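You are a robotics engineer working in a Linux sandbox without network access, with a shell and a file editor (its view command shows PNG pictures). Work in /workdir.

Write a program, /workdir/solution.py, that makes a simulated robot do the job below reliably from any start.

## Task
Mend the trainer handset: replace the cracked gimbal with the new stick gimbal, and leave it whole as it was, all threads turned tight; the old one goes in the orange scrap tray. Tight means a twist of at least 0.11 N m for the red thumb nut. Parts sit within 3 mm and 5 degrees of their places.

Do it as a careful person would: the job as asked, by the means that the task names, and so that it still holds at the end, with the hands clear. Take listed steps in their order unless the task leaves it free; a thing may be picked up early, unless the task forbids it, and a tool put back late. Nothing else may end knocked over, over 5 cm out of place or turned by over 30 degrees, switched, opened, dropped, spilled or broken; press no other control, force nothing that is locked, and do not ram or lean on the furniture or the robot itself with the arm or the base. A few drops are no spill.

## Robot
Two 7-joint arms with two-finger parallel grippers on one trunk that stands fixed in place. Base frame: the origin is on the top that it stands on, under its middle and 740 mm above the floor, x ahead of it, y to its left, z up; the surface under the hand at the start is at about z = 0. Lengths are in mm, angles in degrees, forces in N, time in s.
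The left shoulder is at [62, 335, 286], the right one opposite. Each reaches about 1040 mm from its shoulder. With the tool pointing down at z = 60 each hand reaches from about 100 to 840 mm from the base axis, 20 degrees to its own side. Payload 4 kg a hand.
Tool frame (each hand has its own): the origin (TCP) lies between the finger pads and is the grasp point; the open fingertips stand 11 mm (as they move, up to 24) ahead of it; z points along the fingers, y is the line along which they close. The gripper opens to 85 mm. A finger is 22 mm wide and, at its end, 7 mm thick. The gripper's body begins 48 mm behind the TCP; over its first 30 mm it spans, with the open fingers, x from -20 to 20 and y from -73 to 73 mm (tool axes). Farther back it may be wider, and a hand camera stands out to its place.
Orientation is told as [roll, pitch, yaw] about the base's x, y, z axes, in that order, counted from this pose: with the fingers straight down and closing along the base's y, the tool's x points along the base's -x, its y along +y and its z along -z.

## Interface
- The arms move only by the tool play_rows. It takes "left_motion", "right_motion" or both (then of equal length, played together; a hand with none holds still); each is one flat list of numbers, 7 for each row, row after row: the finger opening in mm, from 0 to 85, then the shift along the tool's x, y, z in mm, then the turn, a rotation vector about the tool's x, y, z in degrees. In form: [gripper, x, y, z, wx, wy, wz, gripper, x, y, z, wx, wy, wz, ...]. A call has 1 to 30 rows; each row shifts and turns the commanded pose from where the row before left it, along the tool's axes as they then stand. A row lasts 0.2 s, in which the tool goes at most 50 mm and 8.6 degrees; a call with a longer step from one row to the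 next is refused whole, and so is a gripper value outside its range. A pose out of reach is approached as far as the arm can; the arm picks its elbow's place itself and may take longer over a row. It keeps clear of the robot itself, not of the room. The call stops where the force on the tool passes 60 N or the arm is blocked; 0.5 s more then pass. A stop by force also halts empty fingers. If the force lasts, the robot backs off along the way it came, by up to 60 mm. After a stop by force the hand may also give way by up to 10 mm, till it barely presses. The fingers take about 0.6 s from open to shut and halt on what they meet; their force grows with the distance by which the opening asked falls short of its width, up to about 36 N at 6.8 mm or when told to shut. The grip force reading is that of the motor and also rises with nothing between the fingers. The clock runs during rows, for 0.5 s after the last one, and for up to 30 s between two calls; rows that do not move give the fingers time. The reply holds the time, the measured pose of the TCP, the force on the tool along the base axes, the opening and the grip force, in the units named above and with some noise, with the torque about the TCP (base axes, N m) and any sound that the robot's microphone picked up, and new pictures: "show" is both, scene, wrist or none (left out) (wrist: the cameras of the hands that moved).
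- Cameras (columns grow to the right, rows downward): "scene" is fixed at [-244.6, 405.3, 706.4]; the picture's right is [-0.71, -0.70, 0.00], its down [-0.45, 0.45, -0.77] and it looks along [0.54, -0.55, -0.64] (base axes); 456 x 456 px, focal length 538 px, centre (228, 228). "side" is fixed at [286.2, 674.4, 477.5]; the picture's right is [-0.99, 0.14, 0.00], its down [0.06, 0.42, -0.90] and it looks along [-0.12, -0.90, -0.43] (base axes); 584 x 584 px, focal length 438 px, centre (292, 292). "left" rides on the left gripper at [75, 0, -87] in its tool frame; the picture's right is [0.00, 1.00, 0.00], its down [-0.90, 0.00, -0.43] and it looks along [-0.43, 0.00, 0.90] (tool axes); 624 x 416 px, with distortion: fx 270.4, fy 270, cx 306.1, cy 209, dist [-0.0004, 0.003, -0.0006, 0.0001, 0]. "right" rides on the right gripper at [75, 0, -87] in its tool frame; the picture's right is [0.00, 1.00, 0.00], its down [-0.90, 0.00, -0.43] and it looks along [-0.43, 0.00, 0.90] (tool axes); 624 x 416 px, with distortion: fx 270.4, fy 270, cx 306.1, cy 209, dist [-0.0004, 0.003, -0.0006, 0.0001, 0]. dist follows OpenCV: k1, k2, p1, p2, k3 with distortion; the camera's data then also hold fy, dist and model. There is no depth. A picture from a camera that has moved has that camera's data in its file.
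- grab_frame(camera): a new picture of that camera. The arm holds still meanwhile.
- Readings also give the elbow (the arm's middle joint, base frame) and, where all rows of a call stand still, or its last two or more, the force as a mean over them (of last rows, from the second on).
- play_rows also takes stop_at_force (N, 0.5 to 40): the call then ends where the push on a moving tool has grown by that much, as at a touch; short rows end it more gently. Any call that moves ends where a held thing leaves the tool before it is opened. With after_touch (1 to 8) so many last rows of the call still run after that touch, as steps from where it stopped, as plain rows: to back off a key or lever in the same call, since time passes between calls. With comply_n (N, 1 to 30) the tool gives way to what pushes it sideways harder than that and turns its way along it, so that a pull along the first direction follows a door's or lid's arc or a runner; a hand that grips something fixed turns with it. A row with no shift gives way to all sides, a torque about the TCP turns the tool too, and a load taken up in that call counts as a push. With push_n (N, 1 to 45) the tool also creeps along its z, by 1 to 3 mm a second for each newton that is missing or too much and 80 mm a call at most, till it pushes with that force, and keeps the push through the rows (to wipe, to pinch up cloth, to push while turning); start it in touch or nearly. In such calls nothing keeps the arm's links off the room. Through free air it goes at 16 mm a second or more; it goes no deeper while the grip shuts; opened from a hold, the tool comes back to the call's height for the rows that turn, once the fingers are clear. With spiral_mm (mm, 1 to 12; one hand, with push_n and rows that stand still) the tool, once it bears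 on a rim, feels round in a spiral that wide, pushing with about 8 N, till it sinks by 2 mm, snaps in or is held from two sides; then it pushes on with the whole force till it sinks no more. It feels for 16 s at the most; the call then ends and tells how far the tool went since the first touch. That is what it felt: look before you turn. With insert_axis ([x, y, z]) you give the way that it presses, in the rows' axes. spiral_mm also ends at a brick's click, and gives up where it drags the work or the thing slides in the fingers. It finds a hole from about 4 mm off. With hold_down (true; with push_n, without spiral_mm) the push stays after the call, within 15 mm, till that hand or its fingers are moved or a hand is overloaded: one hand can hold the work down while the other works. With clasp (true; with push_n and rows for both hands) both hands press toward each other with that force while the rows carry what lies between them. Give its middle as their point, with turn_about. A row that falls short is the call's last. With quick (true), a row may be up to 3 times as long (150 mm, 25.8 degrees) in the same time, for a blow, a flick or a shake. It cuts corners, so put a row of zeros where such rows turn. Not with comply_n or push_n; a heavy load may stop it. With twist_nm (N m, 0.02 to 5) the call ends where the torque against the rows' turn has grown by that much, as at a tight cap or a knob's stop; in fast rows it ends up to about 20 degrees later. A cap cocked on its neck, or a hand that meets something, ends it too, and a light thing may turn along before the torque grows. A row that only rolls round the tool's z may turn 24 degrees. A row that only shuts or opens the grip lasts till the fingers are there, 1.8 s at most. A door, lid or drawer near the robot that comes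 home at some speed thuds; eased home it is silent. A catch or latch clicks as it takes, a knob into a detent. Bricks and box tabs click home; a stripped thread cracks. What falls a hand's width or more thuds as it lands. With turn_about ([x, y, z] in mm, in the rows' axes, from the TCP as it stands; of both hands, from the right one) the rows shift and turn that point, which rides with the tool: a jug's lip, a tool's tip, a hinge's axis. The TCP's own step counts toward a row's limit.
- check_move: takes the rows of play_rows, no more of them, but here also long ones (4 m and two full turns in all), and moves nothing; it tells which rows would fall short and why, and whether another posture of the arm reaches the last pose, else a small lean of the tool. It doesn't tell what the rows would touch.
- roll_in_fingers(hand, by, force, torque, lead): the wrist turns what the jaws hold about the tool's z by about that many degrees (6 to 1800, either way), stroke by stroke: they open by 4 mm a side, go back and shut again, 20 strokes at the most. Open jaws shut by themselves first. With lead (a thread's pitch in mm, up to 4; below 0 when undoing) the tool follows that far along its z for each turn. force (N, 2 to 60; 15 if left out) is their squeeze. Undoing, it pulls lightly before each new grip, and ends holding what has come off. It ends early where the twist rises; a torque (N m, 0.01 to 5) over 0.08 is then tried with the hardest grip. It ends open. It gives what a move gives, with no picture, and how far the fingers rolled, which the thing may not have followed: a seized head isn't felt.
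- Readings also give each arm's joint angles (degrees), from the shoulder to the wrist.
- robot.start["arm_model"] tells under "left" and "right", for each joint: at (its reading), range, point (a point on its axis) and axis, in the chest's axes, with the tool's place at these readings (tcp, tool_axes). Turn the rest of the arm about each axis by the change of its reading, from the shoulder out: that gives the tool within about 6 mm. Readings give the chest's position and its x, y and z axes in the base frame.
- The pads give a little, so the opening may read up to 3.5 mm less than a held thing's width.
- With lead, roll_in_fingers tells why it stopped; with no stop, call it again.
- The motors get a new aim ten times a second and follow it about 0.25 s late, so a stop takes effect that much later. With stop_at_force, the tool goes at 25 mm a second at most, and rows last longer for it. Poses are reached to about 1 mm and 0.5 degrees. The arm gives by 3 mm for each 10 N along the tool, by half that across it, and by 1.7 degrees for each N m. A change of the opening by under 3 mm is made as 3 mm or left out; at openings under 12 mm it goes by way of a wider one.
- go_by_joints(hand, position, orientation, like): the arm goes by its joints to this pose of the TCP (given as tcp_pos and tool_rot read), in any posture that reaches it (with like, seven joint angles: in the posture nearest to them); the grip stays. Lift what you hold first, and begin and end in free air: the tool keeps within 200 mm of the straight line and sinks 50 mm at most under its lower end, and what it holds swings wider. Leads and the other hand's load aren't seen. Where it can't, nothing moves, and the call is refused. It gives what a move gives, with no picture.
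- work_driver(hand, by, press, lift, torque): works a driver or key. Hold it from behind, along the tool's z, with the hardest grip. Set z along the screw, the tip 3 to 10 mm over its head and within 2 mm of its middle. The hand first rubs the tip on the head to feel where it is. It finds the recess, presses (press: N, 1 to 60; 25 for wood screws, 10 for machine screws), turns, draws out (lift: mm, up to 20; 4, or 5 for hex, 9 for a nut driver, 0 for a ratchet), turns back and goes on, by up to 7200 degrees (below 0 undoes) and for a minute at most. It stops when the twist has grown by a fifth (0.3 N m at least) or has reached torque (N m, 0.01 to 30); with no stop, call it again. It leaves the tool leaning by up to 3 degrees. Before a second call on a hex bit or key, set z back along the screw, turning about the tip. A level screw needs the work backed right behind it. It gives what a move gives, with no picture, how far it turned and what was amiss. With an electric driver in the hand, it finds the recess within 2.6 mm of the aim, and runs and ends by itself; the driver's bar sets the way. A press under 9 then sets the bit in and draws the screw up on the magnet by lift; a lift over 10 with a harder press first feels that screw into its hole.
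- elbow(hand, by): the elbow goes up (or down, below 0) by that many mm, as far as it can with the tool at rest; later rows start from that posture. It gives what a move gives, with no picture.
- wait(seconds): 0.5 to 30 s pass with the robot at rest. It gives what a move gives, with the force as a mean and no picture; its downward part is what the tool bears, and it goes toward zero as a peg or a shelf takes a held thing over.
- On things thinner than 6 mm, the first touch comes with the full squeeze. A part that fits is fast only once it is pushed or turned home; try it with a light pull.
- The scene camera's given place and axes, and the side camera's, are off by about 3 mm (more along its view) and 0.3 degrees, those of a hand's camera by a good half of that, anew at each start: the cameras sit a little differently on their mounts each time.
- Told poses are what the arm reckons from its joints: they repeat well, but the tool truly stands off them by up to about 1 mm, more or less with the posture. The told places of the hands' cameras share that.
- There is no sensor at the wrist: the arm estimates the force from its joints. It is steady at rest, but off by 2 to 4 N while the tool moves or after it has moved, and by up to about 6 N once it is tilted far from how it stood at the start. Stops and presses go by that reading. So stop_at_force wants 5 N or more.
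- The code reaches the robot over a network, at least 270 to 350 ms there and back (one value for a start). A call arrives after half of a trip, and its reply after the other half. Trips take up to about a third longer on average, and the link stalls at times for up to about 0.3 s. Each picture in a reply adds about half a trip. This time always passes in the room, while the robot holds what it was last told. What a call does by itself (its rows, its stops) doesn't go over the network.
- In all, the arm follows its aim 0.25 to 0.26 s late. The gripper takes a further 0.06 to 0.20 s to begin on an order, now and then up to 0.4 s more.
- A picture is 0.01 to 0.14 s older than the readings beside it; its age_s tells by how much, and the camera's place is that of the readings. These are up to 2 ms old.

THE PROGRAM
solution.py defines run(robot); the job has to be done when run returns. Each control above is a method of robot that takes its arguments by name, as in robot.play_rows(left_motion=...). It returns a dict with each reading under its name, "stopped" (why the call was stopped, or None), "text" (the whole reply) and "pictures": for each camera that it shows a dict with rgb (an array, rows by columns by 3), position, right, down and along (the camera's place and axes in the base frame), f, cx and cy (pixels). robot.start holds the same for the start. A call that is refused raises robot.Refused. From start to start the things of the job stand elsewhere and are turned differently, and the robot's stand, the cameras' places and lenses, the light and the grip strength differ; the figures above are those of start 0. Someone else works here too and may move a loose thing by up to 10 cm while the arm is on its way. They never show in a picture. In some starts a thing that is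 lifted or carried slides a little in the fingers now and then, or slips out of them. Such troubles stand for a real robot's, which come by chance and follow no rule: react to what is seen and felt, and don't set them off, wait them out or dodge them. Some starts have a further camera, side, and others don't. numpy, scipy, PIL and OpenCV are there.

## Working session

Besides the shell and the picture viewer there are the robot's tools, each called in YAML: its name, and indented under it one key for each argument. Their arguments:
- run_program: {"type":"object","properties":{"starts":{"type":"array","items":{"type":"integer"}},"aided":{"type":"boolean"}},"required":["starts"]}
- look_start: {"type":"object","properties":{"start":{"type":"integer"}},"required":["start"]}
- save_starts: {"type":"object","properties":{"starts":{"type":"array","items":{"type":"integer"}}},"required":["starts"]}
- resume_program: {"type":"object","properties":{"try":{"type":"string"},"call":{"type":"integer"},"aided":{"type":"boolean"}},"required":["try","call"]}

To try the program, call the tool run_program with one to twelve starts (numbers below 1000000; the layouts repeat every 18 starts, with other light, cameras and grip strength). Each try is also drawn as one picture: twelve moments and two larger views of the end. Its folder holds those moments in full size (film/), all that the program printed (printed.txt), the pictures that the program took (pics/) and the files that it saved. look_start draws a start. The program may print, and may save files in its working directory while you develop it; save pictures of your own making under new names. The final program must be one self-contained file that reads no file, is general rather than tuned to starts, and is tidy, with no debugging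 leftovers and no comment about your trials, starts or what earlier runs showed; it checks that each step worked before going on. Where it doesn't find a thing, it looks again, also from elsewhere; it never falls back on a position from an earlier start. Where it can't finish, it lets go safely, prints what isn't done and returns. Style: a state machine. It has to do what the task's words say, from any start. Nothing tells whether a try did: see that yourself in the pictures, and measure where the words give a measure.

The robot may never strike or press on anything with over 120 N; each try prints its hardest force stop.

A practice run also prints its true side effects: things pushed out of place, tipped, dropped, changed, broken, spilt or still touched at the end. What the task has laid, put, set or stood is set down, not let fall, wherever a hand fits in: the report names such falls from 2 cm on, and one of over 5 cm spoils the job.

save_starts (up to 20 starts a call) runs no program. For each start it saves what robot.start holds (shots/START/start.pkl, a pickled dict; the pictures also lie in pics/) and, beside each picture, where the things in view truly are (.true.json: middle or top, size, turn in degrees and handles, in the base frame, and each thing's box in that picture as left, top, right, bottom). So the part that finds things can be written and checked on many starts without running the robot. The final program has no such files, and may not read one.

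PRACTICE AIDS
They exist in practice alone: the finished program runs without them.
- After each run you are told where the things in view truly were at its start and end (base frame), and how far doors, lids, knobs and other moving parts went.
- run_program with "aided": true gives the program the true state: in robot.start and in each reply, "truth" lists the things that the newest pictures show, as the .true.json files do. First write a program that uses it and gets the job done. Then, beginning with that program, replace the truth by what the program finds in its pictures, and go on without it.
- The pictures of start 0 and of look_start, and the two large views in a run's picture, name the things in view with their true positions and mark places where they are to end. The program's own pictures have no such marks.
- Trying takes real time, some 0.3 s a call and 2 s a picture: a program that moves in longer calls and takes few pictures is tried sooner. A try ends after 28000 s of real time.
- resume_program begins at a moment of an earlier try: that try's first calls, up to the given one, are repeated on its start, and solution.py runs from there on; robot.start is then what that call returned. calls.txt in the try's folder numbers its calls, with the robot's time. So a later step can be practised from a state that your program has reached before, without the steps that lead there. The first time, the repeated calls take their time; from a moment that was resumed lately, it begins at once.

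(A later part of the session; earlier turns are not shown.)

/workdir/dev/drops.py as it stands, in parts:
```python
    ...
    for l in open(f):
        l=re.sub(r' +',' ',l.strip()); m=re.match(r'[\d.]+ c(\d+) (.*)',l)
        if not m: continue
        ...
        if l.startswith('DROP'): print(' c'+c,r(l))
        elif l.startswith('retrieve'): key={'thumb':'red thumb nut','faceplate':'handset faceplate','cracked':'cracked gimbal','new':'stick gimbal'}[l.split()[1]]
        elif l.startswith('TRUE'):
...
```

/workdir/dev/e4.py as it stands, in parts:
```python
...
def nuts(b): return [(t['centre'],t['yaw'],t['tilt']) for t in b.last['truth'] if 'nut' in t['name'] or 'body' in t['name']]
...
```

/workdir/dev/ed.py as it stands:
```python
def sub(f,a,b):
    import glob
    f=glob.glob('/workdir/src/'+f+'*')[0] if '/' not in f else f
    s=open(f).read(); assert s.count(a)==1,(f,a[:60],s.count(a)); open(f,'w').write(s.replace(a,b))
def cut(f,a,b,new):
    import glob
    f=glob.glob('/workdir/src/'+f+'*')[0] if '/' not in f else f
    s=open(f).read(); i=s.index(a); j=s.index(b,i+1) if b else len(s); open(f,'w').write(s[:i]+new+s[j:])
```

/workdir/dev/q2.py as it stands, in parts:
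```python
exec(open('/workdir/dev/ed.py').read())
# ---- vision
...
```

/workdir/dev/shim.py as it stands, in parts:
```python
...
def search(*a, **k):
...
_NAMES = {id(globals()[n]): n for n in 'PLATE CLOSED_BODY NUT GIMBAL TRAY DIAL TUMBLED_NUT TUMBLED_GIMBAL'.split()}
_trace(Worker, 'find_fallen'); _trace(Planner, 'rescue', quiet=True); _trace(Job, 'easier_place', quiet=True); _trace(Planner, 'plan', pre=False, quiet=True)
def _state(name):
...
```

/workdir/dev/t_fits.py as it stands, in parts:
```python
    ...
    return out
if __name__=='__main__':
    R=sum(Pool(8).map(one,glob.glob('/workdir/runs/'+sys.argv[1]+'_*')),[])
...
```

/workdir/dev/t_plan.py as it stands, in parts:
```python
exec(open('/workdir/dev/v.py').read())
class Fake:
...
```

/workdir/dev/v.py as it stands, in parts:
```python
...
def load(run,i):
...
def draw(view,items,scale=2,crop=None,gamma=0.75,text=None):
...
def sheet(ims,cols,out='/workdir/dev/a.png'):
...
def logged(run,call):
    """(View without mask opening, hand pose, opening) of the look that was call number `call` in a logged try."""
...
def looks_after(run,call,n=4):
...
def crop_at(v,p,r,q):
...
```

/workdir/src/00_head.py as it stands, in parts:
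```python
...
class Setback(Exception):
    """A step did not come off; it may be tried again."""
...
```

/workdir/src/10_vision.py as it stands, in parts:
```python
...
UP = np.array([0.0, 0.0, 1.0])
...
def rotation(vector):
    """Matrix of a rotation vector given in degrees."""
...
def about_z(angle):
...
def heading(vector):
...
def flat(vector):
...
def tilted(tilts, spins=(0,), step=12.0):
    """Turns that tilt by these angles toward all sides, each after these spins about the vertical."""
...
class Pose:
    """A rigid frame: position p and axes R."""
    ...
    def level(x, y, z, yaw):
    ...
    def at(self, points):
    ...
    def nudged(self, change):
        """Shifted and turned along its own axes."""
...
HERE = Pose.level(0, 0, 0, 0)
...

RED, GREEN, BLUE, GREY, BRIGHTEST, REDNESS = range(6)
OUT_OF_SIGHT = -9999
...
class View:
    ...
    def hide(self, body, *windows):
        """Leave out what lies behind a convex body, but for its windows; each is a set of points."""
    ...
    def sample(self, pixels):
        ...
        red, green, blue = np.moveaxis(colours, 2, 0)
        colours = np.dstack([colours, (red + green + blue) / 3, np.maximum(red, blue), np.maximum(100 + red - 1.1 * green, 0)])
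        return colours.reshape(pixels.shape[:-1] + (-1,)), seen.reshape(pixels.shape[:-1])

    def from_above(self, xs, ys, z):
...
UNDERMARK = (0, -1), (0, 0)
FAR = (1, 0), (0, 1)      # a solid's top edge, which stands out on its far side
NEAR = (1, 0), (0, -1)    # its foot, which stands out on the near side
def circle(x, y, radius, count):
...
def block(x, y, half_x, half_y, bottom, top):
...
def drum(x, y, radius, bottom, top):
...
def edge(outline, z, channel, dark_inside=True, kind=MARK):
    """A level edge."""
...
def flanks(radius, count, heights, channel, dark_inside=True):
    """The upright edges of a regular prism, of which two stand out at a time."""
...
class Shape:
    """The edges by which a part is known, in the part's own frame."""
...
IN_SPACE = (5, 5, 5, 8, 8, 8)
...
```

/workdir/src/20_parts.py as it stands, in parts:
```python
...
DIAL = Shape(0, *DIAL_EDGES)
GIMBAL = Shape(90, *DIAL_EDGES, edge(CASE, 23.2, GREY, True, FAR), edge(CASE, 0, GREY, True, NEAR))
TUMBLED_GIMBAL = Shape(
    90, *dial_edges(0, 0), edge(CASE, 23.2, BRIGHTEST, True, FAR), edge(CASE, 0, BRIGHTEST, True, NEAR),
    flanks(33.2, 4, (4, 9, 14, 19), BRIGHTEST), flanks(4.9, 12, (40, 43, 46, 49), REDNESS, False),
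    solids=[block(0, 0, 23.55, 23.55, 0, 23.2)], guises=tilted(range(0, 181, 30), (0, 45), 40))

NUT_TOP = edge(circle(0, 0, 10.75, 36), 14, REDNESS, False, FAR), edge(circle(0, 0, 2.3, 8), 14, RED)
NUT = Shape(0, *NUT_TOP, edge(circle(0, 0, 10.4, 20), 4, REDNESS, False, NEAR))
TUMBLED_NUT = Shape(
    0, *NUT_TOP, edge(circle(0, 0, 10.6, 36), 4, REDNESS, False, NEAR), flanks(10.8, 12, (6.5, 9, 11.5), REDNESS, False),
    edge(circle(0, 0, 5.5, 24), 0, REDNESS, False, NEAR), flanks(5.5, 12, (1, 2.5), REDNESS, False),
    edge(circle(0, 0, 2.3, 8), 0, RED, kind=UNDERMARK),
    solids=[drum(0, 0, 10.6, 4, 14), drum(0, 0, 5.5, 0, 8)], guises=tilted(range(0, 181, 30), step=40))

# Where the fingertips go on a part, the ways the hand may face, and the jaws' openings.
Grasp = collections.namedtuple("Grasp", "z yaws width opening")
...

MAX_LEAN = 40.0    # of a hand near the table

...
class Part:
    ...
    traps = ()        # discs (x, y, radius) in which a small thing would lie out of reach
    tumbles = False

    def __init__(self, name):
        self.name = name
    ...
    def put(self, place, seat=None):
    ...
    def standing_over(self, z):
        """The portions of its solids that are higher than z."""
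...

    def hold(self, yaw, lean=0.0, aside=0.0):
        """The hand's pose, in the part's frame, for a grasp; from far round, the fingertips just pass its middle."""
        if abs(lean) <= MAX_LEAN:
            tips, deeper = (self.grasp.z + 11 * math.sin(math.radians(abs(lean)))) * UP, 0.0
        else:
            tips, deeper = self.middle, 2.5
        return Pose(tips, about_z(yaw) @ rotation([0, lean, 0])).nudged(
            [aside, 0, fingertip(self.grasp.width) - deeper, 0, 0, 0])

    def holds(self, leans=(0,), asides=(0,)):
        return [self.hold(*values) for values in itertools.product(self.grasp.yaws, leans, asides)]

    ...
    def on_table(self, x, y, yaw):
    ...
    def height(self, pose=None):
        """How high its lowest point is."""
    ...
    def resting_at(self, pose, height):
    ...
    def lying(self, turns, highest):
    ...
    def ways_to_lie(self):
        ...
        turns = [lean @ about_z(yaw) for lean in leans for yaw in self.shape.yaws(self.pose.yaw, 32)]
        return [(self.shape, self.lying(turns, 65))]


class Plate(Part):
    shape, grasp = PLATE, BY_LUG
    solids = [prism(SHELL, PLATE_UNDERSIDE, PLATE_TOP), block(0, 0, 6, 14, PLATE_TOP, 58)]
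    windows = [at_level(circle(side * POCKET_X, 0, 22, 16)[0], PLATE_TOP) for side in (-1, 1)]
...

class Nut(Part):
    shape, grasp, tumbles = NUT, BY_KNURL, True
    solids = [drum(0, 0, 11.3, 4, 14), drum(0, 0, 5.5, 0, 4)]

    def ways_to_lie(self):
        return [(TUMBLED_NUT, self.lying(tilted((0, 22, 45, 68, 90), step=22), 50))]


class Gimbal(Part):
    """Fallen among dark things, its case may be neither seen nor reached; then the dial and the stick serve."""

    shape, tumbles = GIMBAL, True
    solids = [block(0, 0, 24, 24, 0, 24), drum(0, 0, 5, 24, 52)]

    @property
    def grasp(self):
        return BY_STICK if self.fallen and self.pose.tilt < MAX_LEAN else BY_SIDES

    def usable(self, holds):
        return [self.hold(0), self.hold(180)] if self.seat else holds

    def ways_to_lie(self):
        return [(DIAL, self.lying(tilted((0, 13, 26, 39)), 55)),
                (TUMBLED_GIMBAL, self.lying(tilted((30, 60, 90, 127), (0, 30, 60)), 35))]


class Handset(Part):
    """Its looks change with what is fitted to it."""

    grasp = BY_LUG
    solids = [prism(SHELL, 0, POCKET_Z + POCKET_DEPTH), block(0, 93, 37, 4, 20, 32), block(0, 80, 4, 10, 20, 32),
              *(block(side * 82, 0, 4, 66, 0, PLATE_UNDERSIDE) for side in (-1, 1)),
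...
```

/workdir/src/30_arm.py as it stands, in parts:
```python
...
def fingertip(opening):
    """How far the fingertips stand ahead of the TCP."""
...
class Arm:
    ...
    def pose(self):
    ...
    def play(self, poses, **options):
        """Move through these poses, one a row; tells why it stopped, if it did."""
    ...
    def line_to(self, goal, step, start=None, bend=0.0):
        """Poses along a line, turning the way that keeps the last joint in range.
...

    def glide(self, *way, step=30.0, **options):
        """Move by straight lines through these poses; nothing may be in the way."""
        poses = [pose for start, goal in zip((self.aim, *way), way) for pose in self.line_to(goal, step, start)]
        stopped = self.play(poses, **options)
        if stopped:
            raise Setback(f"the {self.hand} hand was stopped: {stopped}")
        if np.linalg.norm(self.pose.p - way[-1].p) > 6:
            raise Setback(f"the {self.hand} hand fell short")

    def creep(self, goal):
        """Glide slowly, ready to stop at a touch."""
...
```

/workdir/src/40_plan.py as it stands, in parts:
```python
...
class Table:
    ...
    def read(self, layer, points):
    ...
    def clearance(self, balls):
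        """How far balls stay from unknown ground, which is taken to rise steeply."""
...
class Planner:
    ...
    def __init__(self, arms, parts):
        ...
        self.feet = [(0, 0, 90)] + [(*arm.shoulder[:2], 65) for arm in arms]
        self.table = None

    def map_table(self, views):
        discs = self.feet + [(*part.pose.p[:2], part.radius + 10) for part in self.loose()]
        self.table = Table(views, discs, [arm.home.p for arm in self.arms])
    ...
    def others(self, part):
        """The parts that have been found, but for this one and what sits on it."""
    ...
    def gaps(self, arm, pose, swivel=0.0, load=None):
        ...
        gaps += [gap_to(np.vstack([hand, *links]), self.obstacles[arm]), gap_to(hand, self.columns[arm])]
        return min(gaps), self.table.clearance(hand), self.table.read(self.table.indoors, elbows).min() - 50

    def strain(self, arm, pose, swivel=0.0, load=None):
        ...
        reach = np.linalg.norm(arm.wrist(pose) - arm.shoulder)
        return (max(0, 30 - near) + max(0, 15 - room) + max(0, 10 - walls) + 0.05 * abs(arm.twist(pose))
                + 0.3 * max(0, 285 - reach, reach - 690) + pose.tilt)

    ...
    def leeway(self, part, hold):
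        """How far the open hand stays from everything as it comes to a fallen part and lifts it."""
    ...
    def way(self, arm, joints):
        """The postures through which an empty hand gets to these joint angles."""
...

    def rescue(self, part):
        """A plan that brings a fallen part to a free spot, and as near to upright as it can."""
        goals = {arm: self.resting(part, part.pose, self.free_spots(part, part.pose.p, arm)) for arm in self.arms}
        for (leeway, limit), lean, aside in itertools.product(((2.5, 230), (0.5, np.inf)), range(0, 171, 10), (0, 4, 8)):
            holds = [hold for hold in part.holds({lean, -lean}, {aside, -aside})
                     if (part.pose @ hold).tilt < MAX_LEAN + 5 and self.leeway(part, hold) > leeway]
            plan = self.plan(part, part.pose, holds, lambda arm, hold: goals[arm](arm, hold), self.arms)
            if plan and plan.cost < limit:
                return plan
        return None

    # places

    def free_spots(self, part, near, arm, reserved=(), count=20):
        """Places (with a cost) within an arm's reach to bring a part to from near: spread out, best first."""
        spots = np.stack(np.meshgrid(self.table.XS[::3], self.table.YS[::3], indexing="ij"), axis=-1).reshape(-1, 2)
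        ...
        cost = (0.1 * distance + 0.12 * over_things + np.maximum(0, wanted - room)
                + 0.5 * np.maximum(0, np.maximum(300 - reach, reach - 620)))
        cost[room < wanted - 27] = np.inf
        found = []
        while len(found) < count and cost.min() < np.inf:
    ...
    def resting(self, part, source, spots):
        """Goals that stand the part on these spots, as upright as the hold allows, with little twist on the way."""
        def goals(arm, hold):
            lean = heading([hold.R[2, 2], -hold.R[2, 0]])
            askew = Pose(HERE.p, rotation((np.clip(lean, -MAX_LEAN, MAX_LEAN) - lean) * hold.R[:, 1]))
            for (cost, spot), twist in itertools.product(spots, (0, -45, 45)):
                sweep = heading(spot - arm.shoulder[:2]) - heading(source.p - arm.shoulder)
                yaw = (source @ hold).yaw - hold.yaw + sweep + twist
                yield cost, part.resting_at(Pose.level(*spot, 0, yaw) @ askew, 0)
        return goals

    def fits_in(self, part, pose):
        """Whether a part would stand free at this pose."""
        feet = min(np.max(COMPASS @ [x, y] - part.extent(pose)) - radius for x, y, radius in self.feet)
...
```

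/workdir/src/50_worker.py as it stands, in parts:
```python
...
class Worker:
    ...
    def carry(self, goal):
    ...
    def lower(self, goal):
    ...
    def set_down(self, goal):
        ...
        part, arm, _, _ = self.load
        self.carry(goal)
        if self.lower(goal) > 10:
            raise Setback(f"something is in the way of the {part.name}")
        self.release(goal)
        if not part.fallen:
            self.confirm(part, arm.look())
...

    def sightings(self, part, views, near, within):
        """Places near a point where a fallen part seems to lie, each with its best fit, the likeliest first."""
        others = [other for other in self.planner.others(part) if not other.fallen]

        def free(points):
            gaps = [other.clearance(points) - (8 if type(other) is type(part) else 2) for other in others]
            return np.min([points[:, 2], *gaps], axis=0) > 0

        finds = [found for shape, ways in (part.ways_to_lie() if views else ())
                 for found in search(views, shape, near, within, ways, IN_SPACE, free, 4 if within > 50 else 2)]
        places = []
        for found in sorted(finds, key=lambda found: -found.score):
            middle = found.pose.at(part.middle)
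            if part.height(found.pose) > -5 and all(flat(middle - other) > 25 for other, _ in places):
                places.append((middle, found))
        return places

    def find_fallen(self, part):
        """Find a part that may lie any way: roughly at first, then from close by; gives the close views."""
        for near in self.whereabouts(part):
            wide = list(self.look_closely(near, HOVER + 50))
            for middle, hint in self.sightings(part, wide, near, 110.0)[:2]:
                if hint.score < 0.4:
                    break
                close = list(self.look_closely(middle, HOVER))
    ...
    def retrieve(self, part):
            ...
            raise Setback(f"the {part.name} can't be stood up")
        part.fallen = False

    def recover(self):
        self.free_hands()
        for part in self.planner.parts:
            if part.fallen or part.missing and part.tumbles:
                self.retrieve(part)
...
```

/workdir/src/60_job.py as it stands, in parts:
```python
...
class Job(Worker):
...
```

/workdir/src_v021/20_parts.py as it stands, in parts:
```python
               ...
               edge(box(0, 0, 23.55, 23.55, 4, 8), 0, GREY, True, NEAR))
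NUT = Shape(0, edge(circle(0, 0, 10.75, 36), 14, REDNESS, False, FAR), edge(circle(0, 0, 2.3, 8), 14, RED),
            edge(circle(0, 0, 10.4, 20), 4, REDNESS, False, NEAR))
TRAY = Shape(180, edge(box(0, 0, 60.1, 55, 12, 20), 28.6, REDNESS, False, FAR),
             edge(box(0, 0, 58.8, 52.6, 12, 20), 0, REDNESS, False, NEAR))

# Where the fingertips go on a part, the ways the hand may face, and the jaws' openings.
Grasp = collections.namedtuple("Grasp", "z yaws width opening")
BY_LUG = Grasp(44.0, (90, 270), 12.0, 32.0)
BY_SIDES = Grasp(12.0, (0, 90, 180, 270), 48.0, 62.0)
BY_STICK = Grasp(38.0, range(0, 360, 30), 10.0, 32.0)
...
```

```bash
cd /workdir && cp -r src src_v023 && python - <<'E'
exec(open('dev/ed.py').read())
# grasps
cut('20',"# Where the fingertips go on a part","MAX_LEAN = 40.0",'''# Where the fingertips go on a part, the ways the hand may face, the part's width there and the jaws' opening;
# the axis about which the hand leans, and how far the fingertips pass the part's middle when it leans far round.
Grasp = collections.namedtuple("Grasp", "z yaws width opening axis depth", defaults=((0, 1, 0), 2.5))
BY_LUG = Grasp(44.0, (90, 270), 12.0, 32.0)
BY_SIDES = Grasp(12.0, (0, 90, 180, 270), 48.0, 62.0)
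BY_STICK = Grasp(38.0, range(0, 360, 30), 10.0, 32.0)
BY_CASE_ENDS = Grasp(12.0, range(0, 360, 15), 24.0, 38.0, (1, 0, 0), -9.0)
BY_KNURL = Grasp(2.8, range(0, 360, 30), 22.0, 32.0)
BY_NUT_ENDS = Grasp(7.0, range(0, 360, 15), 14.0, 30.0, (1, 0, 0))
''')
cut('20',"    def hold(self, yaw","    def holds(",'''    def hold(self, yaw, lean=0.0, aside=0.0):
        """The hand's pose, in the part's frame, for its grasp."""
        grasp = self.grasp
        if abs(lean) <= MAX_LEAN:
            tips, depth = (grasp.z + 11 * math.sin(math.radians(abs(lean)))) * UP, 0.0
        else:
            tips, depth = self.middle, grasp.depth
        return Pose(tips, about_z(yaw) @ rotation(np.multiply(lean, grasp.axis))).nudged(
            [aside, 0, fingertip(grasp.width) - depth, 0, 0, 0])

''')
sub('20',"""    tumbles = False

""","""    rests = (0,)      # tilts at which it can lie on the bare table

""")
sub('20',"""        return [(self.shape, self.lying(turns, 65))]
""","""        return [(self.shape, self.lying(turns, 65))]

    def ways_to_take(self):
        \"\"\"Grasps and leans by which to take it after a fall, the best first.\"\"\"
        return [(BY_LUG, lean) for lean in range(0, 41, 10)]
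""")
cut('20',"class Nut(Part):","class Handset(Part):",'''class Nut(Part):
    shape, grasp, rests = NUT, BY_KNURL, (0, 46, 90, 180)
    solids = [drum(0, 0, 11.3, 4, 14), drum(0, 0, 5.5, 0, 4)]

    def ways_to_lie(self):
        return [(TUMBLED_NUT, self.lying(tilted((0, 22, 45, 68, 90), step=22), 50))]

    def ways_to_take(self):
        return [*((BY_KNURL, lean) for lean in range(0, 171, 10)), (BY_NUT_ENDS, 90)]


class Gimbal(Part):
    """Fallen among dark things, its case may be neither seen nor reached; then the dial and the stick serve."""

    shape, grasp, rests = GIMBAL, BY_SIDES, (0, 90, 124)
    solids = [block(0, 0, 24, 24, 0, 24), drum(0, 0, 5, 24, 52)]

    def usable(self, holds):
        return [self.hold(0), self.hold(180)] if self.seat else holds

    def ways_to_lie(self):
        return [(DIAL, self.lying(tilted((0, 13, 26, 39)), 55)),
                (TUMBLED_GIMBAL, self.lying(tilted((30, 60, 90, 127), (0, 30, 60)), 35))]

    def ways_to_take(self):
        if self.pose.tilt < MAX_LEAN:
            return [(BY_STICK, lean) for lean in range(0, 41, 10)]
        return [*((BY_SIDES, lean) for lean in range(0, 171, 10)), (BY_CASE_ENDS, 90)]


''')
cut('40',"    def rescue(self, part):","    # places",'''    def rescue(self, part):
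        """Choose a fallen part's grasp, and a plan that brings it into the open, as near to upright as it can."""
        robot = [(x, y, radius + 100) for x, y, radius in self.feet]
        goals = {arm: self.resting(part, part.pose, self.free_spots(part, part.pose.p, arm, robot)
                                   or self.free_spots(part, part.pose.p, arm)) for arm in self.arms}
        for (leeway, limit), (part.grasp, lean), aside in itertools.product(
                ((2.5, 230), (0.5, np.inf)), part.ways_to_take(), (0, 4, 8)):
            holds = [hold for hold in part.holds({lean, -lean}, {aside, -aside})
                     if (part.pose @ hold).tilt < MAX_LEAN + 5 and self.leeway(part, hold) > leeway]
            plan = self.plan(part, part.pose, holds, lambda arm, hold: goals[arm](arm, hold), self.arms)
            if plan and plan.cost < limit:
                return plan
        return None

''')
cut('40',"            lean = heading([hold.R[2, 2]","        return goals",'''            lean = heading([hold.R[2, 2], -hold.R[2, 0]])
            askew = Pose(HERE.p, rotation((np.clip(lean, -MAX_LEAN, MAX_LEAN) - lean) * hold.R[:, 1]))
            if abs(hold.R[2, 1]) > 0.5:    # held by its ends, it stays on its side
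                askew = Pose(HERE.p, hold.R.T)
            twists = (0, -45, 45) if abs(lean) < MAX_LEAN else range(-135, 181, 45)
            for (cost, spot), twist in itertools.product(spots, twists):
                sweep = heading(spot - arm.shoulder[:2]) - heading(source.p - arm.shoulder)
                yaw = (source @ hold).yaw - (askew @ hold).yaw + sweep + twist
                yield cost, part.resting_at(Pose.level(*spot, 0, yaw) @ askew, 0)
''')
sub('40',"""        return min(gaps), self.table.clearance(hand), self.table.read(self.table.indoors, elbows).min() - 50
""","""        room = min(self.table.clearance(hand), np.min(self.table.read(self.table.indoors, hand) - hand[:, 3]) + 10)
        return min(gaps), room, self.table.read(self.table.indoors, elbows).min() - 50
""")
sub('40',"""        return (max(0, 30 - near) + max(0, 15 - room) + max(0, 10 - walls) + 0.05 * abs(arm.twist(pose))
                + 0.3""","""        return (max(0, 30 - near) + max(0, 15 - room, 15 - 4 * room) + max(0, 10 - walls) + 0.05 * abs(arm.twist(pose))
                + 0.3""")
sub('40',"""        self.table = None

""","""        self.table = None
        self.shunned = []    # points where setting something down did not come off

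""")
sub('40',"""                + 0.5 * np.maximum(0, np.maximum(300 - reach, reach - 620)))
""","""                + 0.5 * np.maximum(0, np.maximum(300 - reach, reach - 620))
                + sum(60 * (np.hypot(*(spots - point[:2]).T) < 100) for point in self.shunned))
""")
sub('50',"""        self.carry(goal)
        if self.lower(goal) > 10:
            raise Setback(f"something is in the way of the {part.name}")
        self.release(goal)
""","""        self.planner.shunned.append(goal.p)
        self.carry(goal)
        if self.lower(goal) > 10:
            raise Setback(f"something is in the way of the {part.name}")
        self.planner.shunned.pop()
        self.release(goal)
""")
cut('30',"    def glide(self","    def creep",'''    def glide(self, *way, step=30.0, **options):
        """Move by straight lines through these poses; where something is in the way, go back as it came."""
        poses = [self.aim] + [pose for ends in zip((self.aim, *way), way) for pose in self.line_to(ends[1], step, ends[0])]
        stopped = self.play(poses[1:], **options)
        if stopped or np.linalg.norm(self.pose.p - way[-1].p) > 6:
            passed = poses[:max(1, np.argmin([np.linalg.norm(pose.p - self.pose.p) for pose in poses]))]
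            self.play(self.line_to(passed[-1], step) + passed[-2::-1])
            raise Setback(f"the {self.hand} hand did not get through: {stopped or 'it fell short'}")

''')
sub('50',"part.fallen or part.missing and part.tumbles","part.fallen or part.missing and len(part.rests) > 1")
sub('50',"""        part.fallen = False

""","""        part.fallen, part.grasp = False, type(part).grasp

""")
E
cat > dev/t_sight.py <<'E'
exec(open('/workdir/dev/v.py').read())
import re,zlib
class Fake:
    def __init__(s): s.start=pickle.load(open('/workdir/shots/0/start.pkl','rb'))
def restore(d,call):
    fs=sorted(glob.glob(d+'/state_*.pkl')); later=[f for f in fs if int(f.split('state_')[1][:4])>call]
    st=pickle.loads(zlib.decompress(open(later[0] if later else fs[-1],'rb').read())); j=Job(Fake()); ps=j.planner.parts
    for p,(pl,seat) in zip(ps,st['parts']): p.put(pl and Pose(*pl),None if seat is None else ps[seat])
    return j
def events(run):
    for f in sorted(glob.glob(f'/workdir/runs/{run}*/log.txt')):
        d=os.path.dirname(f); looks=[]; wide=[]; true={}; key=None; done=None
        for l in open(f):
            l=re.sub(r' +',' ',l.strip()); m=re.match(r'[\d.]+ c(\d+) (.*)',l)
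            if not m: continue
            c,l=int(m[1]),m[2]
            if l.startswith('retrieve'): key={'thumb':'red thumb nut','faceplate':'handset faceplate','cracked':'cracked gimbal','new':'stick gimbal'}[l.split()[1]]
            elif l.startswith('find_fallen') and '->' not in l: looks=[]
            elif re.match(r'look \w+$',l): looks.append(c)
            elif l.startswith('TRUE'):
                t=re.match(r'TRUE (.*?) (\[.*?\]) y(\S+) t(\S+)',l); true[t[1]]=(np.array(eval(t[2])),float(t[4]))
            elif l.startswith('search') and done!=c:
                done=c
                if 'within 110' in l: wide=looks
                yield d,c,key,true[key],(looks if len(looks)>2 or 'within 110' in l else looks+wide),'within 110' in l
                looks=[]
def setup(d,c,key,true,calls):
    j=restore(d,c); run=os.path.basename(d)
    part={'handset faceplate':j.plate,'cracked gimbal':j.old,'stick gimbal':j.new}.get(key)
    if part is None:
        loose=[n for n in j.nuts if not n.seat]; part=loose[-1] if len(loose)<2 or j.old.seat is j.handset else loose[0]
    part.put(part.on_table(*true[0][:2],0)); part.fallen=True
    return j,part,[logged(run,k)[0] for k in calls]
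def verdict(part,found,true):
    mid=found.pose.at([0,0,(part.underside+part.top)/2]); e=np.linalg.norm(mid-true[0]); et=abs(found.pose.tilt-true[1])
    return f"{'ok ' if e<3 and et<12 else 'BAD'} e{e:.1f} t{found.pose.tilt:.0f}/{true[1]:.0f} s{found.score:.2f}"
if __name__=='__main__':
    for d,c,key,true,calls,wide in events(sys.argv[1]):
        if wide or not re.search(sys.argv[2],key) or not calls: continue
        j,part,views=setup(d,c,key,true,calls); t0=time.time(); middle=true[0]+[3,-2,0]
        for view,other in itertools.product(views,j.planner.others(part)):
            for solid in other.standing_over(middle[2]): view.hide(solid)
        r=j.sightings(part,views,middle,25.)
        print(os.path.basename(d),c,key[-3:],len(views),true[0],verdict(part,r[0][1],true) if r else 'none','%.0fs'%(time.time()-t0),flush=True)
E
(python dev/t_sight.py 023_start1 nut > /tmp/a1.txt 2>&1 &); python dev/t_sight.py '023_start[58]' nut > /tmp/a2.txt 2>&1; sleep 100; cat /tmp/a1.txt /tmp/a2.txt
```

```text
023_start10 176 nut 4 [204. -47.  48.] ok  e1.0 t2/0 s0.89 2s
023_start10 208 nut 4 [ 100. -140.    7.] BAD e23.4 t73/0 s0.07 1s
023_start10 365 nut 4 [ 339. -105.   36.] BAD e2.6 t69/178 s0.76 2s
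023_start10 384 nut 4 [ 339. -105.   36.] BAD e1.9 t137/178 s0.74 2s
023_start10 417 nut 4 [367. 156.  10.] ok  e1.8 t93/90 s0.70 1s
023_start10 451 nut 4 [370. 160.   7.] ok  e0.7 t8/0 s0.76 1s
023_start10 955 nut 4 [184. -63.  48.] ok  e1.2 t2/0 s0.88 1s
023_start10 987 nut 4 [  99. -141.    7.] ok  e0.8 t2/0 s0.83 1s
023_start10 1020 nut 4 [164. -86.   9.] ok  e0.9 t46/44 s0.98 1s
023_start10 1052 nut 4 [  99. -141.    7.] ok  e0.8 t3/0 s0.80 1s
023_start10 1213 nut 4 [384.  50.   7.] ok  e0.6 t180/180 s0.75 1s
023_start10 1246 nut 4 [430. 224.  10.] ok  e1.5 t86/90 s0.73 1s
023_start10 1280 nut 4 [476. 234.   7.] ok  e1.1 t8/0 s0.79 1s
023_start10 1313 nut 4 [327. -21.  48.] ok  e0.8 t1/0 s0.80 2s
Traceback (most recent call last):
  File "/workdir/dev/t_sight.py", line 40, in <module>
    j,part,views=setup(d,c,key,true,calls); t0=time.time(); middle=true[0]+[3,-2,0]
                 ~~~~~^^^^^^^^^^^^^^^^^^^^
  File "/workdir/dev/t_sight.py", line 31, in setup
    loose=[n for n in j.nuts if not n.seat]; part=loose[-1] if len(loose)<2 or j.old.seat is j.handset else loose[0]
                                                  ~~~~~^^^^
IndexError: list index out of range
023_start5 186 nut 4 [336. -84.  10.] ok  e1.5 t89/90 s0.93 1s
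023_start5 219 nut 4 [ 565. -200.    7.] BAD e20.8 t156/0 s0.07 1s
023_start5 376 nut 4 [348. -15.  48.] ok  e1.4 t2/0 s0.81 2s
023_start5 408 nut 4 [ 475. -245.    7.] ok  e1.1 t4/0 s0.78 1s
023_start5 939 nut 4 [305. -67.  48.] ok  e1.0 t1/0 s0.84 1s
023_start5 971 nut 4 [ 565. -200.    7.] ok  e1.5 t2/0 s0.82 1s
023_start5 1005 nut 4 [266. -37.  48.] ok  e0.8 t3/0 s0.84 2s
023_start5 1037 nut 4 [251. 205.   7.] ok  e1.0 t2/0 s0.77 1s
023_start5 1197 nut 4 [348. -19.  48.] ok  e1.0 t2/0 s0.85 1s
023_start5 1229 nut 4 [ 474. -185.    7.] ok  e1.1 t2/0 s0.80 1s
023_start5 1262 nut 4 [372. -59.  10.] ok  e1.9 t90/90 s1.00 1s
Traceback (most recent call last):
  File "/workdir/dev/t_sight.py", line 40, in <module>
    j,part,views=setup(d,c,key,true,calls); t0=time.time(); middle=true[0]+[3,-2,0]
                 ~~~~~^^^^^^^^^^^^^^^^^^^^
  File "/workdir/dev/t_sight.py", line 31, in setup
    loose=[n for n in j.nuts if not n.seat]; part=loose[-1] if len(loose)<2 or j.old.seat is j.handset else loose[0]
                                                  ~~~~~^^^^
IndexError: list index out of range
```

```bash
cd /workdir && python - <<'E'
exec(open('dev/ed.py').read())
sub('dev/t_sight.py',"""        loose=[n for n in j.nuts if not n.seat]; part=loose[-1] if len(loose)<2 or j.old.seat is j.handset else loose[0]
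""","""        part=j.nuts[0]; j.nuts[1].put(None)
""")
E
cat > /tmp/show.py <<'E'
import sys; a=sys.argv[1:]; sys.argv=['x']
src=open('/workdir/dev/t_sight.py').read().split("if __name__")[0]; exec(src)
want=[tuple(x.split(':')) for x in a]; ims=[]
for run,call in want:
    for d,c,key,true,calls,wide in events(run):
        if c!=int(call) or os.path.basename(d)!=run: continue
        j,part,views=setup(d,c,key,true,calls); middle=true[0]
        for view,other in itertools.product(views,j.planner.others(part)):
            for solid in other.standing_over(middle[2]): view.hide(solid)
        r=j.sightings(part,views,middle,25.); f=r[0][1]; print(run,c,len(views),verdict(part,f,true))
        sh=part.ways_to_lie()[-1][0]; R=32 if 'nut' in key else 80
        for v in (views*4)[:4]: ims.append(draw(v,[(sh,f.pose)],int(260/2/R*1.0) or 1,crop_at(v,true[0],R,R),text=f'{c}'))
sheet(ims,4)
E
python /tmp/show.py 023_start10:987 023_start10:1246 023_start10:1213 023_start13:301 023_start13:334
```

```text
023_start10 987 4 ok  e1.0 t7/0 s0.83
023_start10 1246 4 ok  e1.6 t87/90 s0.69
023_start10 1213 4 ok  e0.6 t179/180 s0.75
023_start13 301 4 BAD e2.8 t46/0 s0.83
023_start13 334 4 BAD e6.2 t108/0 s0.81
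```

View /workdir/dev/a.png

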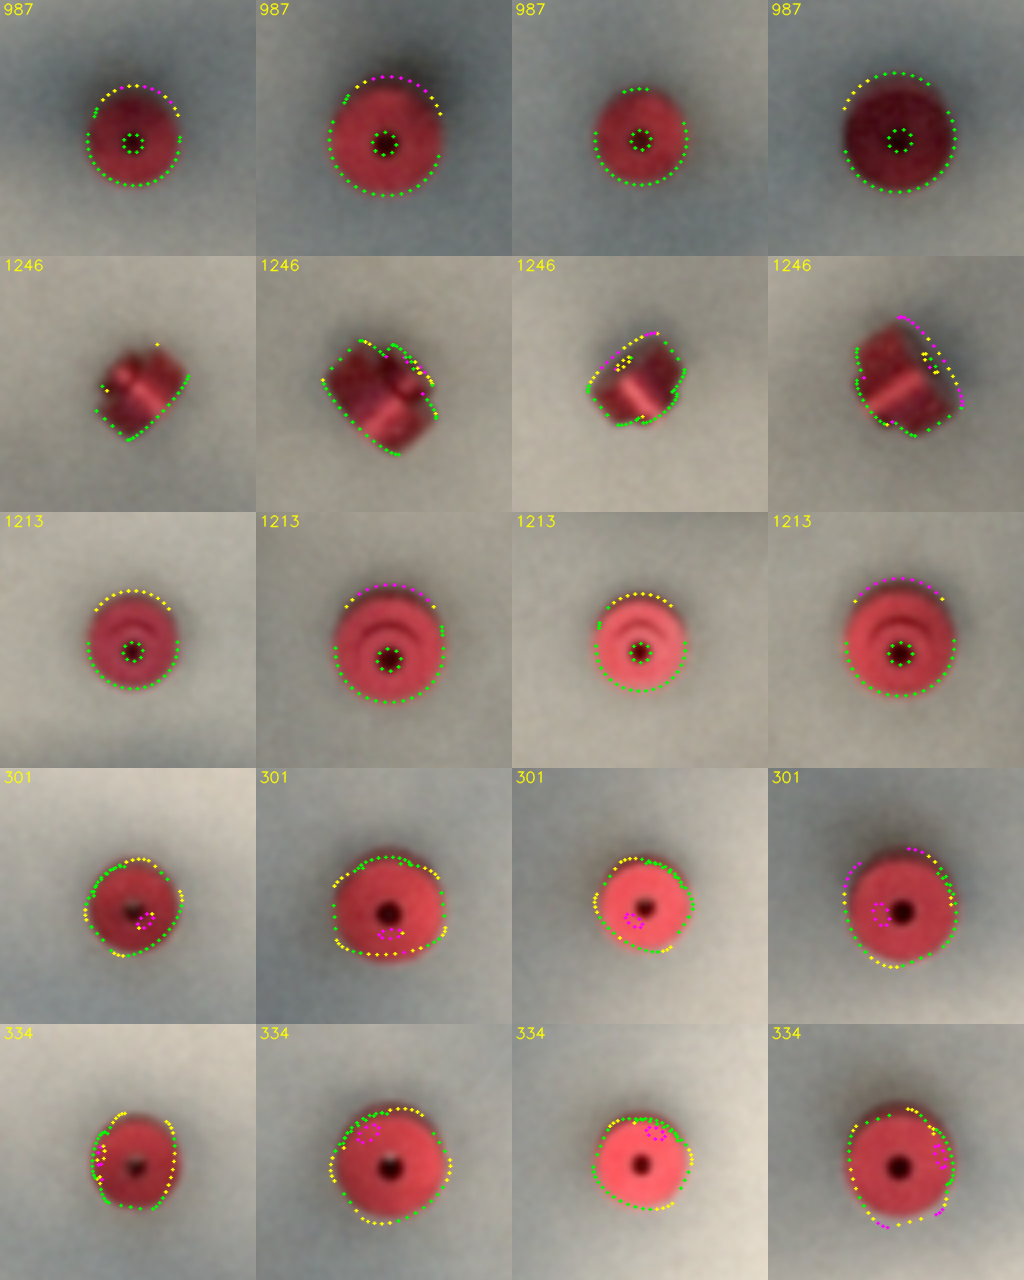

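```bash
cd /workdir && python - <<'E'
exec(open('dev/ed.py').read())
sub('10',"BRIGHTEST, REDNESS = range(6)","BRIGHTEST, REDNESS, NOT_RED = range(7)")
sub('10',"""        colours = np.dstack([colours, (red + green + blue) / 3, np.maximum(red, blue), np.maximum(100 + red - 1.1 * green, 0)])
""","""        colours = np.dstack([colours, (red + green + blue) / 3, np.maximum(red, blue),
                             np.maximum(100 + red - 1.1 * green, 0), np.maximum(20 + green - 0.3 * red, 0)])
""")
cut('20',"NUT_TOP = ","# Where the fingertips",'''NUT = Shape(0, edge(circle(0, 0, 10.75, 36), 14, REDNESS, False, FAR), edge(circle(0, 0, 2.3, 8), 14, RED),
            edge(circle(0, 0, 10.4, 20), 4, REDNESS, False, NEAR))
TUMBLED_NUT = Shape(
    0, edge(circle(0, 0, 10.8, 36), 14, NOT_RED, True, FAR), edge(circle(0, 0, 10.8, 36), 4, NOT_RED, True, NEAR),
    edge(circle(0, 0, 5.5, 24), 0, NOT_RED, True, NEAR), flanks(11, 12, (6.5, 9, 11.5), NOT_RED), flanks(5.5, 12, (1, 2.5), NOT_RED),
    edge(circle(0, 0, 2.3, 16), 14, RED), edge(circle(0, 0, 2.3, 16), 0, RED, kind=UNDERMARK),
    solids=[drum(0, 0, 10.6, 4, 14), drum(0, 0, 5.5, 0, 8)], guises=tilted(range(0, 181, 30), step=40))

''')
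cut('50',"    def sightings(","    def find_fallen",'''    def sightings(self, part, views, near, within):
        """Places near a point where a fallen part seems to lie, each with its best fit, the likeliest first."""
        others = [other for other in self.planner.others(part) if not other.fallen]

        def free(points):
            margins = {Handset: -5, type(part): 8}    # a nut may be back on its stud; twins are not to be confused
            gaps = [other.clearance(points) - margins.get(type(other), 2) for other in others]
            return np.min([points[:, 2], *gaps], axis=0) > 0

        def likelihood(found):
            propped = any(other.clearance(found.pose.at(part.middle)[None]) < part.radius + 6 for other in others)
            at_rest = abs(part.height(found.pose)) < 3 and min(abs(found.pose.tilt - tilt) for tilt in part.rests) < 10
            return found.score - 0.15 * (not propped and not at_rest)

        finds = [found for shape, ways in (part.ways_to_lie() if views else ())
                 for found in search(views, shape, near, within, ways, IN_SPACE, free, 4 if within > 50 else 2)]
        places = []
        for found in sorted(finds, key=likelihood, reverse=True):
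            middle = found.pose.at(part.middle)
            if part.height(found.pose) > -5 and all(flat(middle - other) > 25 for other, _ in places):
                places.append((middle, found))
        return places

''')
E
(python dev/t_sight.py 023_start1 nut > /tmp/a1.txt 2>&1 &); python dev/t_sight.py '023_start[58]' nut > /tmp/a2.txt 2>&1; sleep 45; cat /tmp/a1.txt /tmp/a2.txt | cut -c10-
```

```text
10 176 nut 4 [204. -47.  48.] ok  e1.1 t1/0 s0.98 2s
10 208 nut 4 [ 100. -140.    7.] ok  e1.1 t1/0 s0.97 2s
10 365 nut 4 [ 339. -105.   36.] ok  e1.4 t178/178 s0.91 2s
10 384 nut 4 [ 339. -105.   36.] ok  e1.6 t179/178 s0.87 2s
10 417 nut 4 [367. 156.  10.] ok  e0.9 t91/90 s0.84 1s
10 451 nut 4 [370. 160.   7.] ok  e0.9 t1/0 s1.00 1s
10 955 nut 4 [184. -63.  48.] ok  e0.9 t2/0 s0.96 2s
10 987 nut 4 [  99. -141.    7.] ok  e0.7 t3/0 s0.93 2s
10 1020 nut 4 [164. -86.   9.] ok  e0.9 t46/44 s1.00 2s
10 1052 nut 4 [  99. -141.    7.] ok  e0.9 t2/0 s0.95 2s
10 1213 nut 4 [384.  50.   7.] ok  e0.6 t179/180 s1.00 2s
10 1246 nut 4 [430. 224.  10.] ok  e1.0 t90/90 s0.81 1s
10 1280 nut 4 [476. 234.   7.] ok  e1.1 t1/0 s1.00 2s
10 1313 nut 4 [327. -21.  48.] ok  e0.7 t1/0 s0.98 2s
10 1345 nut 4 [355. 114.   7.] ok  e1.2 t0/0 s1.00 1s
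13 189 nut 4 [148.  36.  10.] ok  e0.4 t88/90 s0.92 1s
13 224 nut 4 [ 68. 166.   9.] ok  e1.4 t48/44 s1.00 2s
13 251 nut 4 [ 68. 166.   9.] ok  e1.4 t46/44 s0.99 2s
13 269 nut 4 [ 68. 166.   9.] ok  e1.6 t47/44 s1.00 2s
13 301 nut 4 [ 69. 161.   7.] ok  e0.5 t5/0 s1.00 2s
13 334 nut 4 [ 81. 157.   7.] ok  e1.2 t4/0 s1.00 2s
13 367 nut 4 [ 65. 153.   7.] ok  e0.8 t5/0 s1.00 2s
13 385 nut 4 [ 65. 153.   7.] ok  e1.0 t5/0 s1.00 2s
13 416 nut 3 [114. 200.  10.] ok  e0.9 t91/90 s0.87 1s
13 448 nut 4 [114. 145.   7.] ok  e0.9 t4/0 s0.99 2s
13 605 nut 4 [231. -17.   7.] ok  e0.9 t179/180 s1.00 2s
13 632 nut 4 [212.  47.   7.] ok  e1.2 t179/180 s1.00 2s
13 664 nut 4 [ 325. -171.    7.] ok  e0.9 t180/180 s1.00 2s
13 693 nut 4 [ 389. -175.   10.] ok  e0.7 t90/90 s0.86 2s
13 728 nut 4 [ 385. -170.    7.] ok  e0.6 t2/0 s1.00 2s
5 186 nut 4 [336. -84.  10.] ok  e1.2 t89/90 s0.94 1s
5 219 nut 4 [ 565. -200.    7.] ok  e1.4 t1/0 s1.00 1s
5 376 nut 4 [348. -15.  48.] ok  e1.2 t0/0 s0.93 1s
5 408 nut 4 [ 475. -245.    7.] ok  e0.9 t2/0 s1.00 1s
5 939 nut 4 [305. -67.  48.] ok  e0.9 t0/0 s0.95 1s
5 971 nut 4 [ 565. -200.    7.] ok  e1.1 t3/0 s1.00 1s
5 1005 nut 4 [266. -37.  48.] ok  e1.0 t1/0 s0.96 2s
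5 1037 nut 4 [251. 205.   7.] ok  e0.7 t1/0 s0.99 2s
5 1197 nut 4 [348. -19.  48.] ok  e0.9 t0/0 s0.96 2s
5 1229 nut 4 [ 474. -185.    7.] ok  e1.0 t2/0 s1.00 2s
5 1262 nut 4 [372. -59.  10.] ok  e1.9 t90/90 s1.00 1s
5 1295 nut 4 [ 520. -230.    7.] ok  e1.3 t1/0 s1.00 2s
8 176 nut 4 [208.  54.  48.] ok  e1.0 t1/0 s1.00 2s
8 208 nut 4 [160. -51.   7.] ok  e1.1 t2/0 s0.98 2s
8 367 nut 4 [322.  61.  53.] ok  e0.7 t2/0 s0.94 2s
8 399 nut 4 [367. 286.  10.] ok  e0.8 t90/90 s0.97 2s
8 434 nut 4 [415. 310.   7.] ok  e0.8 t1/0 s0.99 2s
```

```bash
cd /workdir && cat > dev/t_wide.py <<'E'
src=open('/workdir/dev/t_sight.py').read().split("if __name__")[0]; exec(src)
n=0; rng=np.random.default_rng(0)
for d,c,key,true,calls,wide in events(sys.argv[1]):
    if not wide or not re.search(sys.argv[2],key) or not calls: continue
    j,part,views=setup(d,c,key,true,calls); t0=time.time()
    near=np.mean([v.camera.at([0,0,0])+v.camera.R@[0,105,46] for v in views],axis=0)
    if flat(near-true[0])>120: continue
    r=j.sightings(part,views,near,110.)
    rank=[k for k,(m,f) in enumerate(r) if flat(m-true[0])<25]
    print(os.path.basename(d)[9:],c,key[-3:],len(views),'off%.0f'%flat(near-true[0]),'rank',rank[:1],verdict(part,r[rank[0]][1],true) if rank else '','others',[round(float(f.score),2) for k,(m,f) in enumerate(r) if k not in rank][:2],'%.0fs'%(time.time()-t0),flush=True)
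    n+=1
    if n>=int(sys.argv[3]): break
E
(timeout 500 python dev/t_wide.py 023_start nut 60 > /tmp/a1.txt 2>&1 &); timeout 280 python dev/t_wide.py '023_start[58]' gimbal 12 > /tmp/a2.txt 2>&1;  timeout 250 python dev/t_wide.py '023_start13' gimbal 3 >> /tmp/a2.txt 2>&1; grep -c "rank \[0\]" /tmp/a1.txt; grep -v "rank \[0\] ok" /tmp/a1.txt; tail -3 /tmp/a1.txt; cat /tmp/a2.txt; python - <<'E'
exec(open('/workdir/dev/v.py').read())
ims=[]
for call in (813,831):
    for c in looks_after('023_start13',call,4):
        v=logged('023_start13',c)[0]; ims.append(draw(v,[],1,crop_at(v,[277,-157,24],150,110),text=str(c)))
sheet(ims,4)
E
```

```text
29
13 596 nut 4 off35 rank [0] BAD e3.3 t0/180 s0.98 others [0.39] 6s
13 623 nut 4 off68 rank [0] BAD e2.6 t7/180 s0.99 others [0.39, 0.36] 5s
13 623 nut 4 off68 rank [0] BAD e2.6 t7/180 s0.99 others [0.39, 0.36] 5s
13 655 nut 4 off16 rank [0] ok  e1.0 t180/180 s1.00 others [0.38, 0.24] 5s
13 684 nut 2 off4 rank [0] ok  e1.2 t89/90 s0.95 others [0.36] 6s
5 499 bal 4 off35 rank [0] ok  e1.3 t90/90 s0.88 others [0.23, 0.21] 14s
5 531 bal 4 off8 rank [4] BAD e62.5 t47/0 s0.21 others [0.25, 0.23] 13s
5 598 bal 5 off11 rank [0] ok  e1.0 t0/0 s0.99 others [0.29, 0.16] 14s
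5 649 bal 4 off22 rank [0] ok  e1.4 t0/0 s0.99 others [0.27, 0.26] 14s
5 681 bal 4 off4 rank [0] ok  e1.1 t0/0 s1.00 others [0.24, 0.39] 13s
5 714 bal 4 off98 rank [0] ok  e1.7 t124/124 s0.90 others [0.28, 0.27] 13s
5 745 bal 4 off29 rank [0] ok  e1.2 t1/0 s1.00 others [0.26, 0.23] 12s
8 526 bal 4 off18 rank [0] ok  e0.7 t0/0 s0.99 others [0.26, 0.2] 13s
8 558 bal 4 off1 rank [0] ok  e1.0 t0/0 s1.00 others [0.29, 0.23] 13s
8 632 bal 4 off112 rank [0] ok  e1.4 t90/90 s0.98 others [0.29, 0.28] 12s
13 820 bal 4 off74 rank [0] ok  e1.0 t91/90 s0.91 others [0.24, 0.24] 12s
13 839 bal 4 off24 rank [0] BAD e9.5 t121/90 s0.36 others [0.28, 0.25] 13s
13 908 bal 4 off24 rank [0] BAD e8.5 t121/90 s0.36 others [0.24, 0.22] 14s
```

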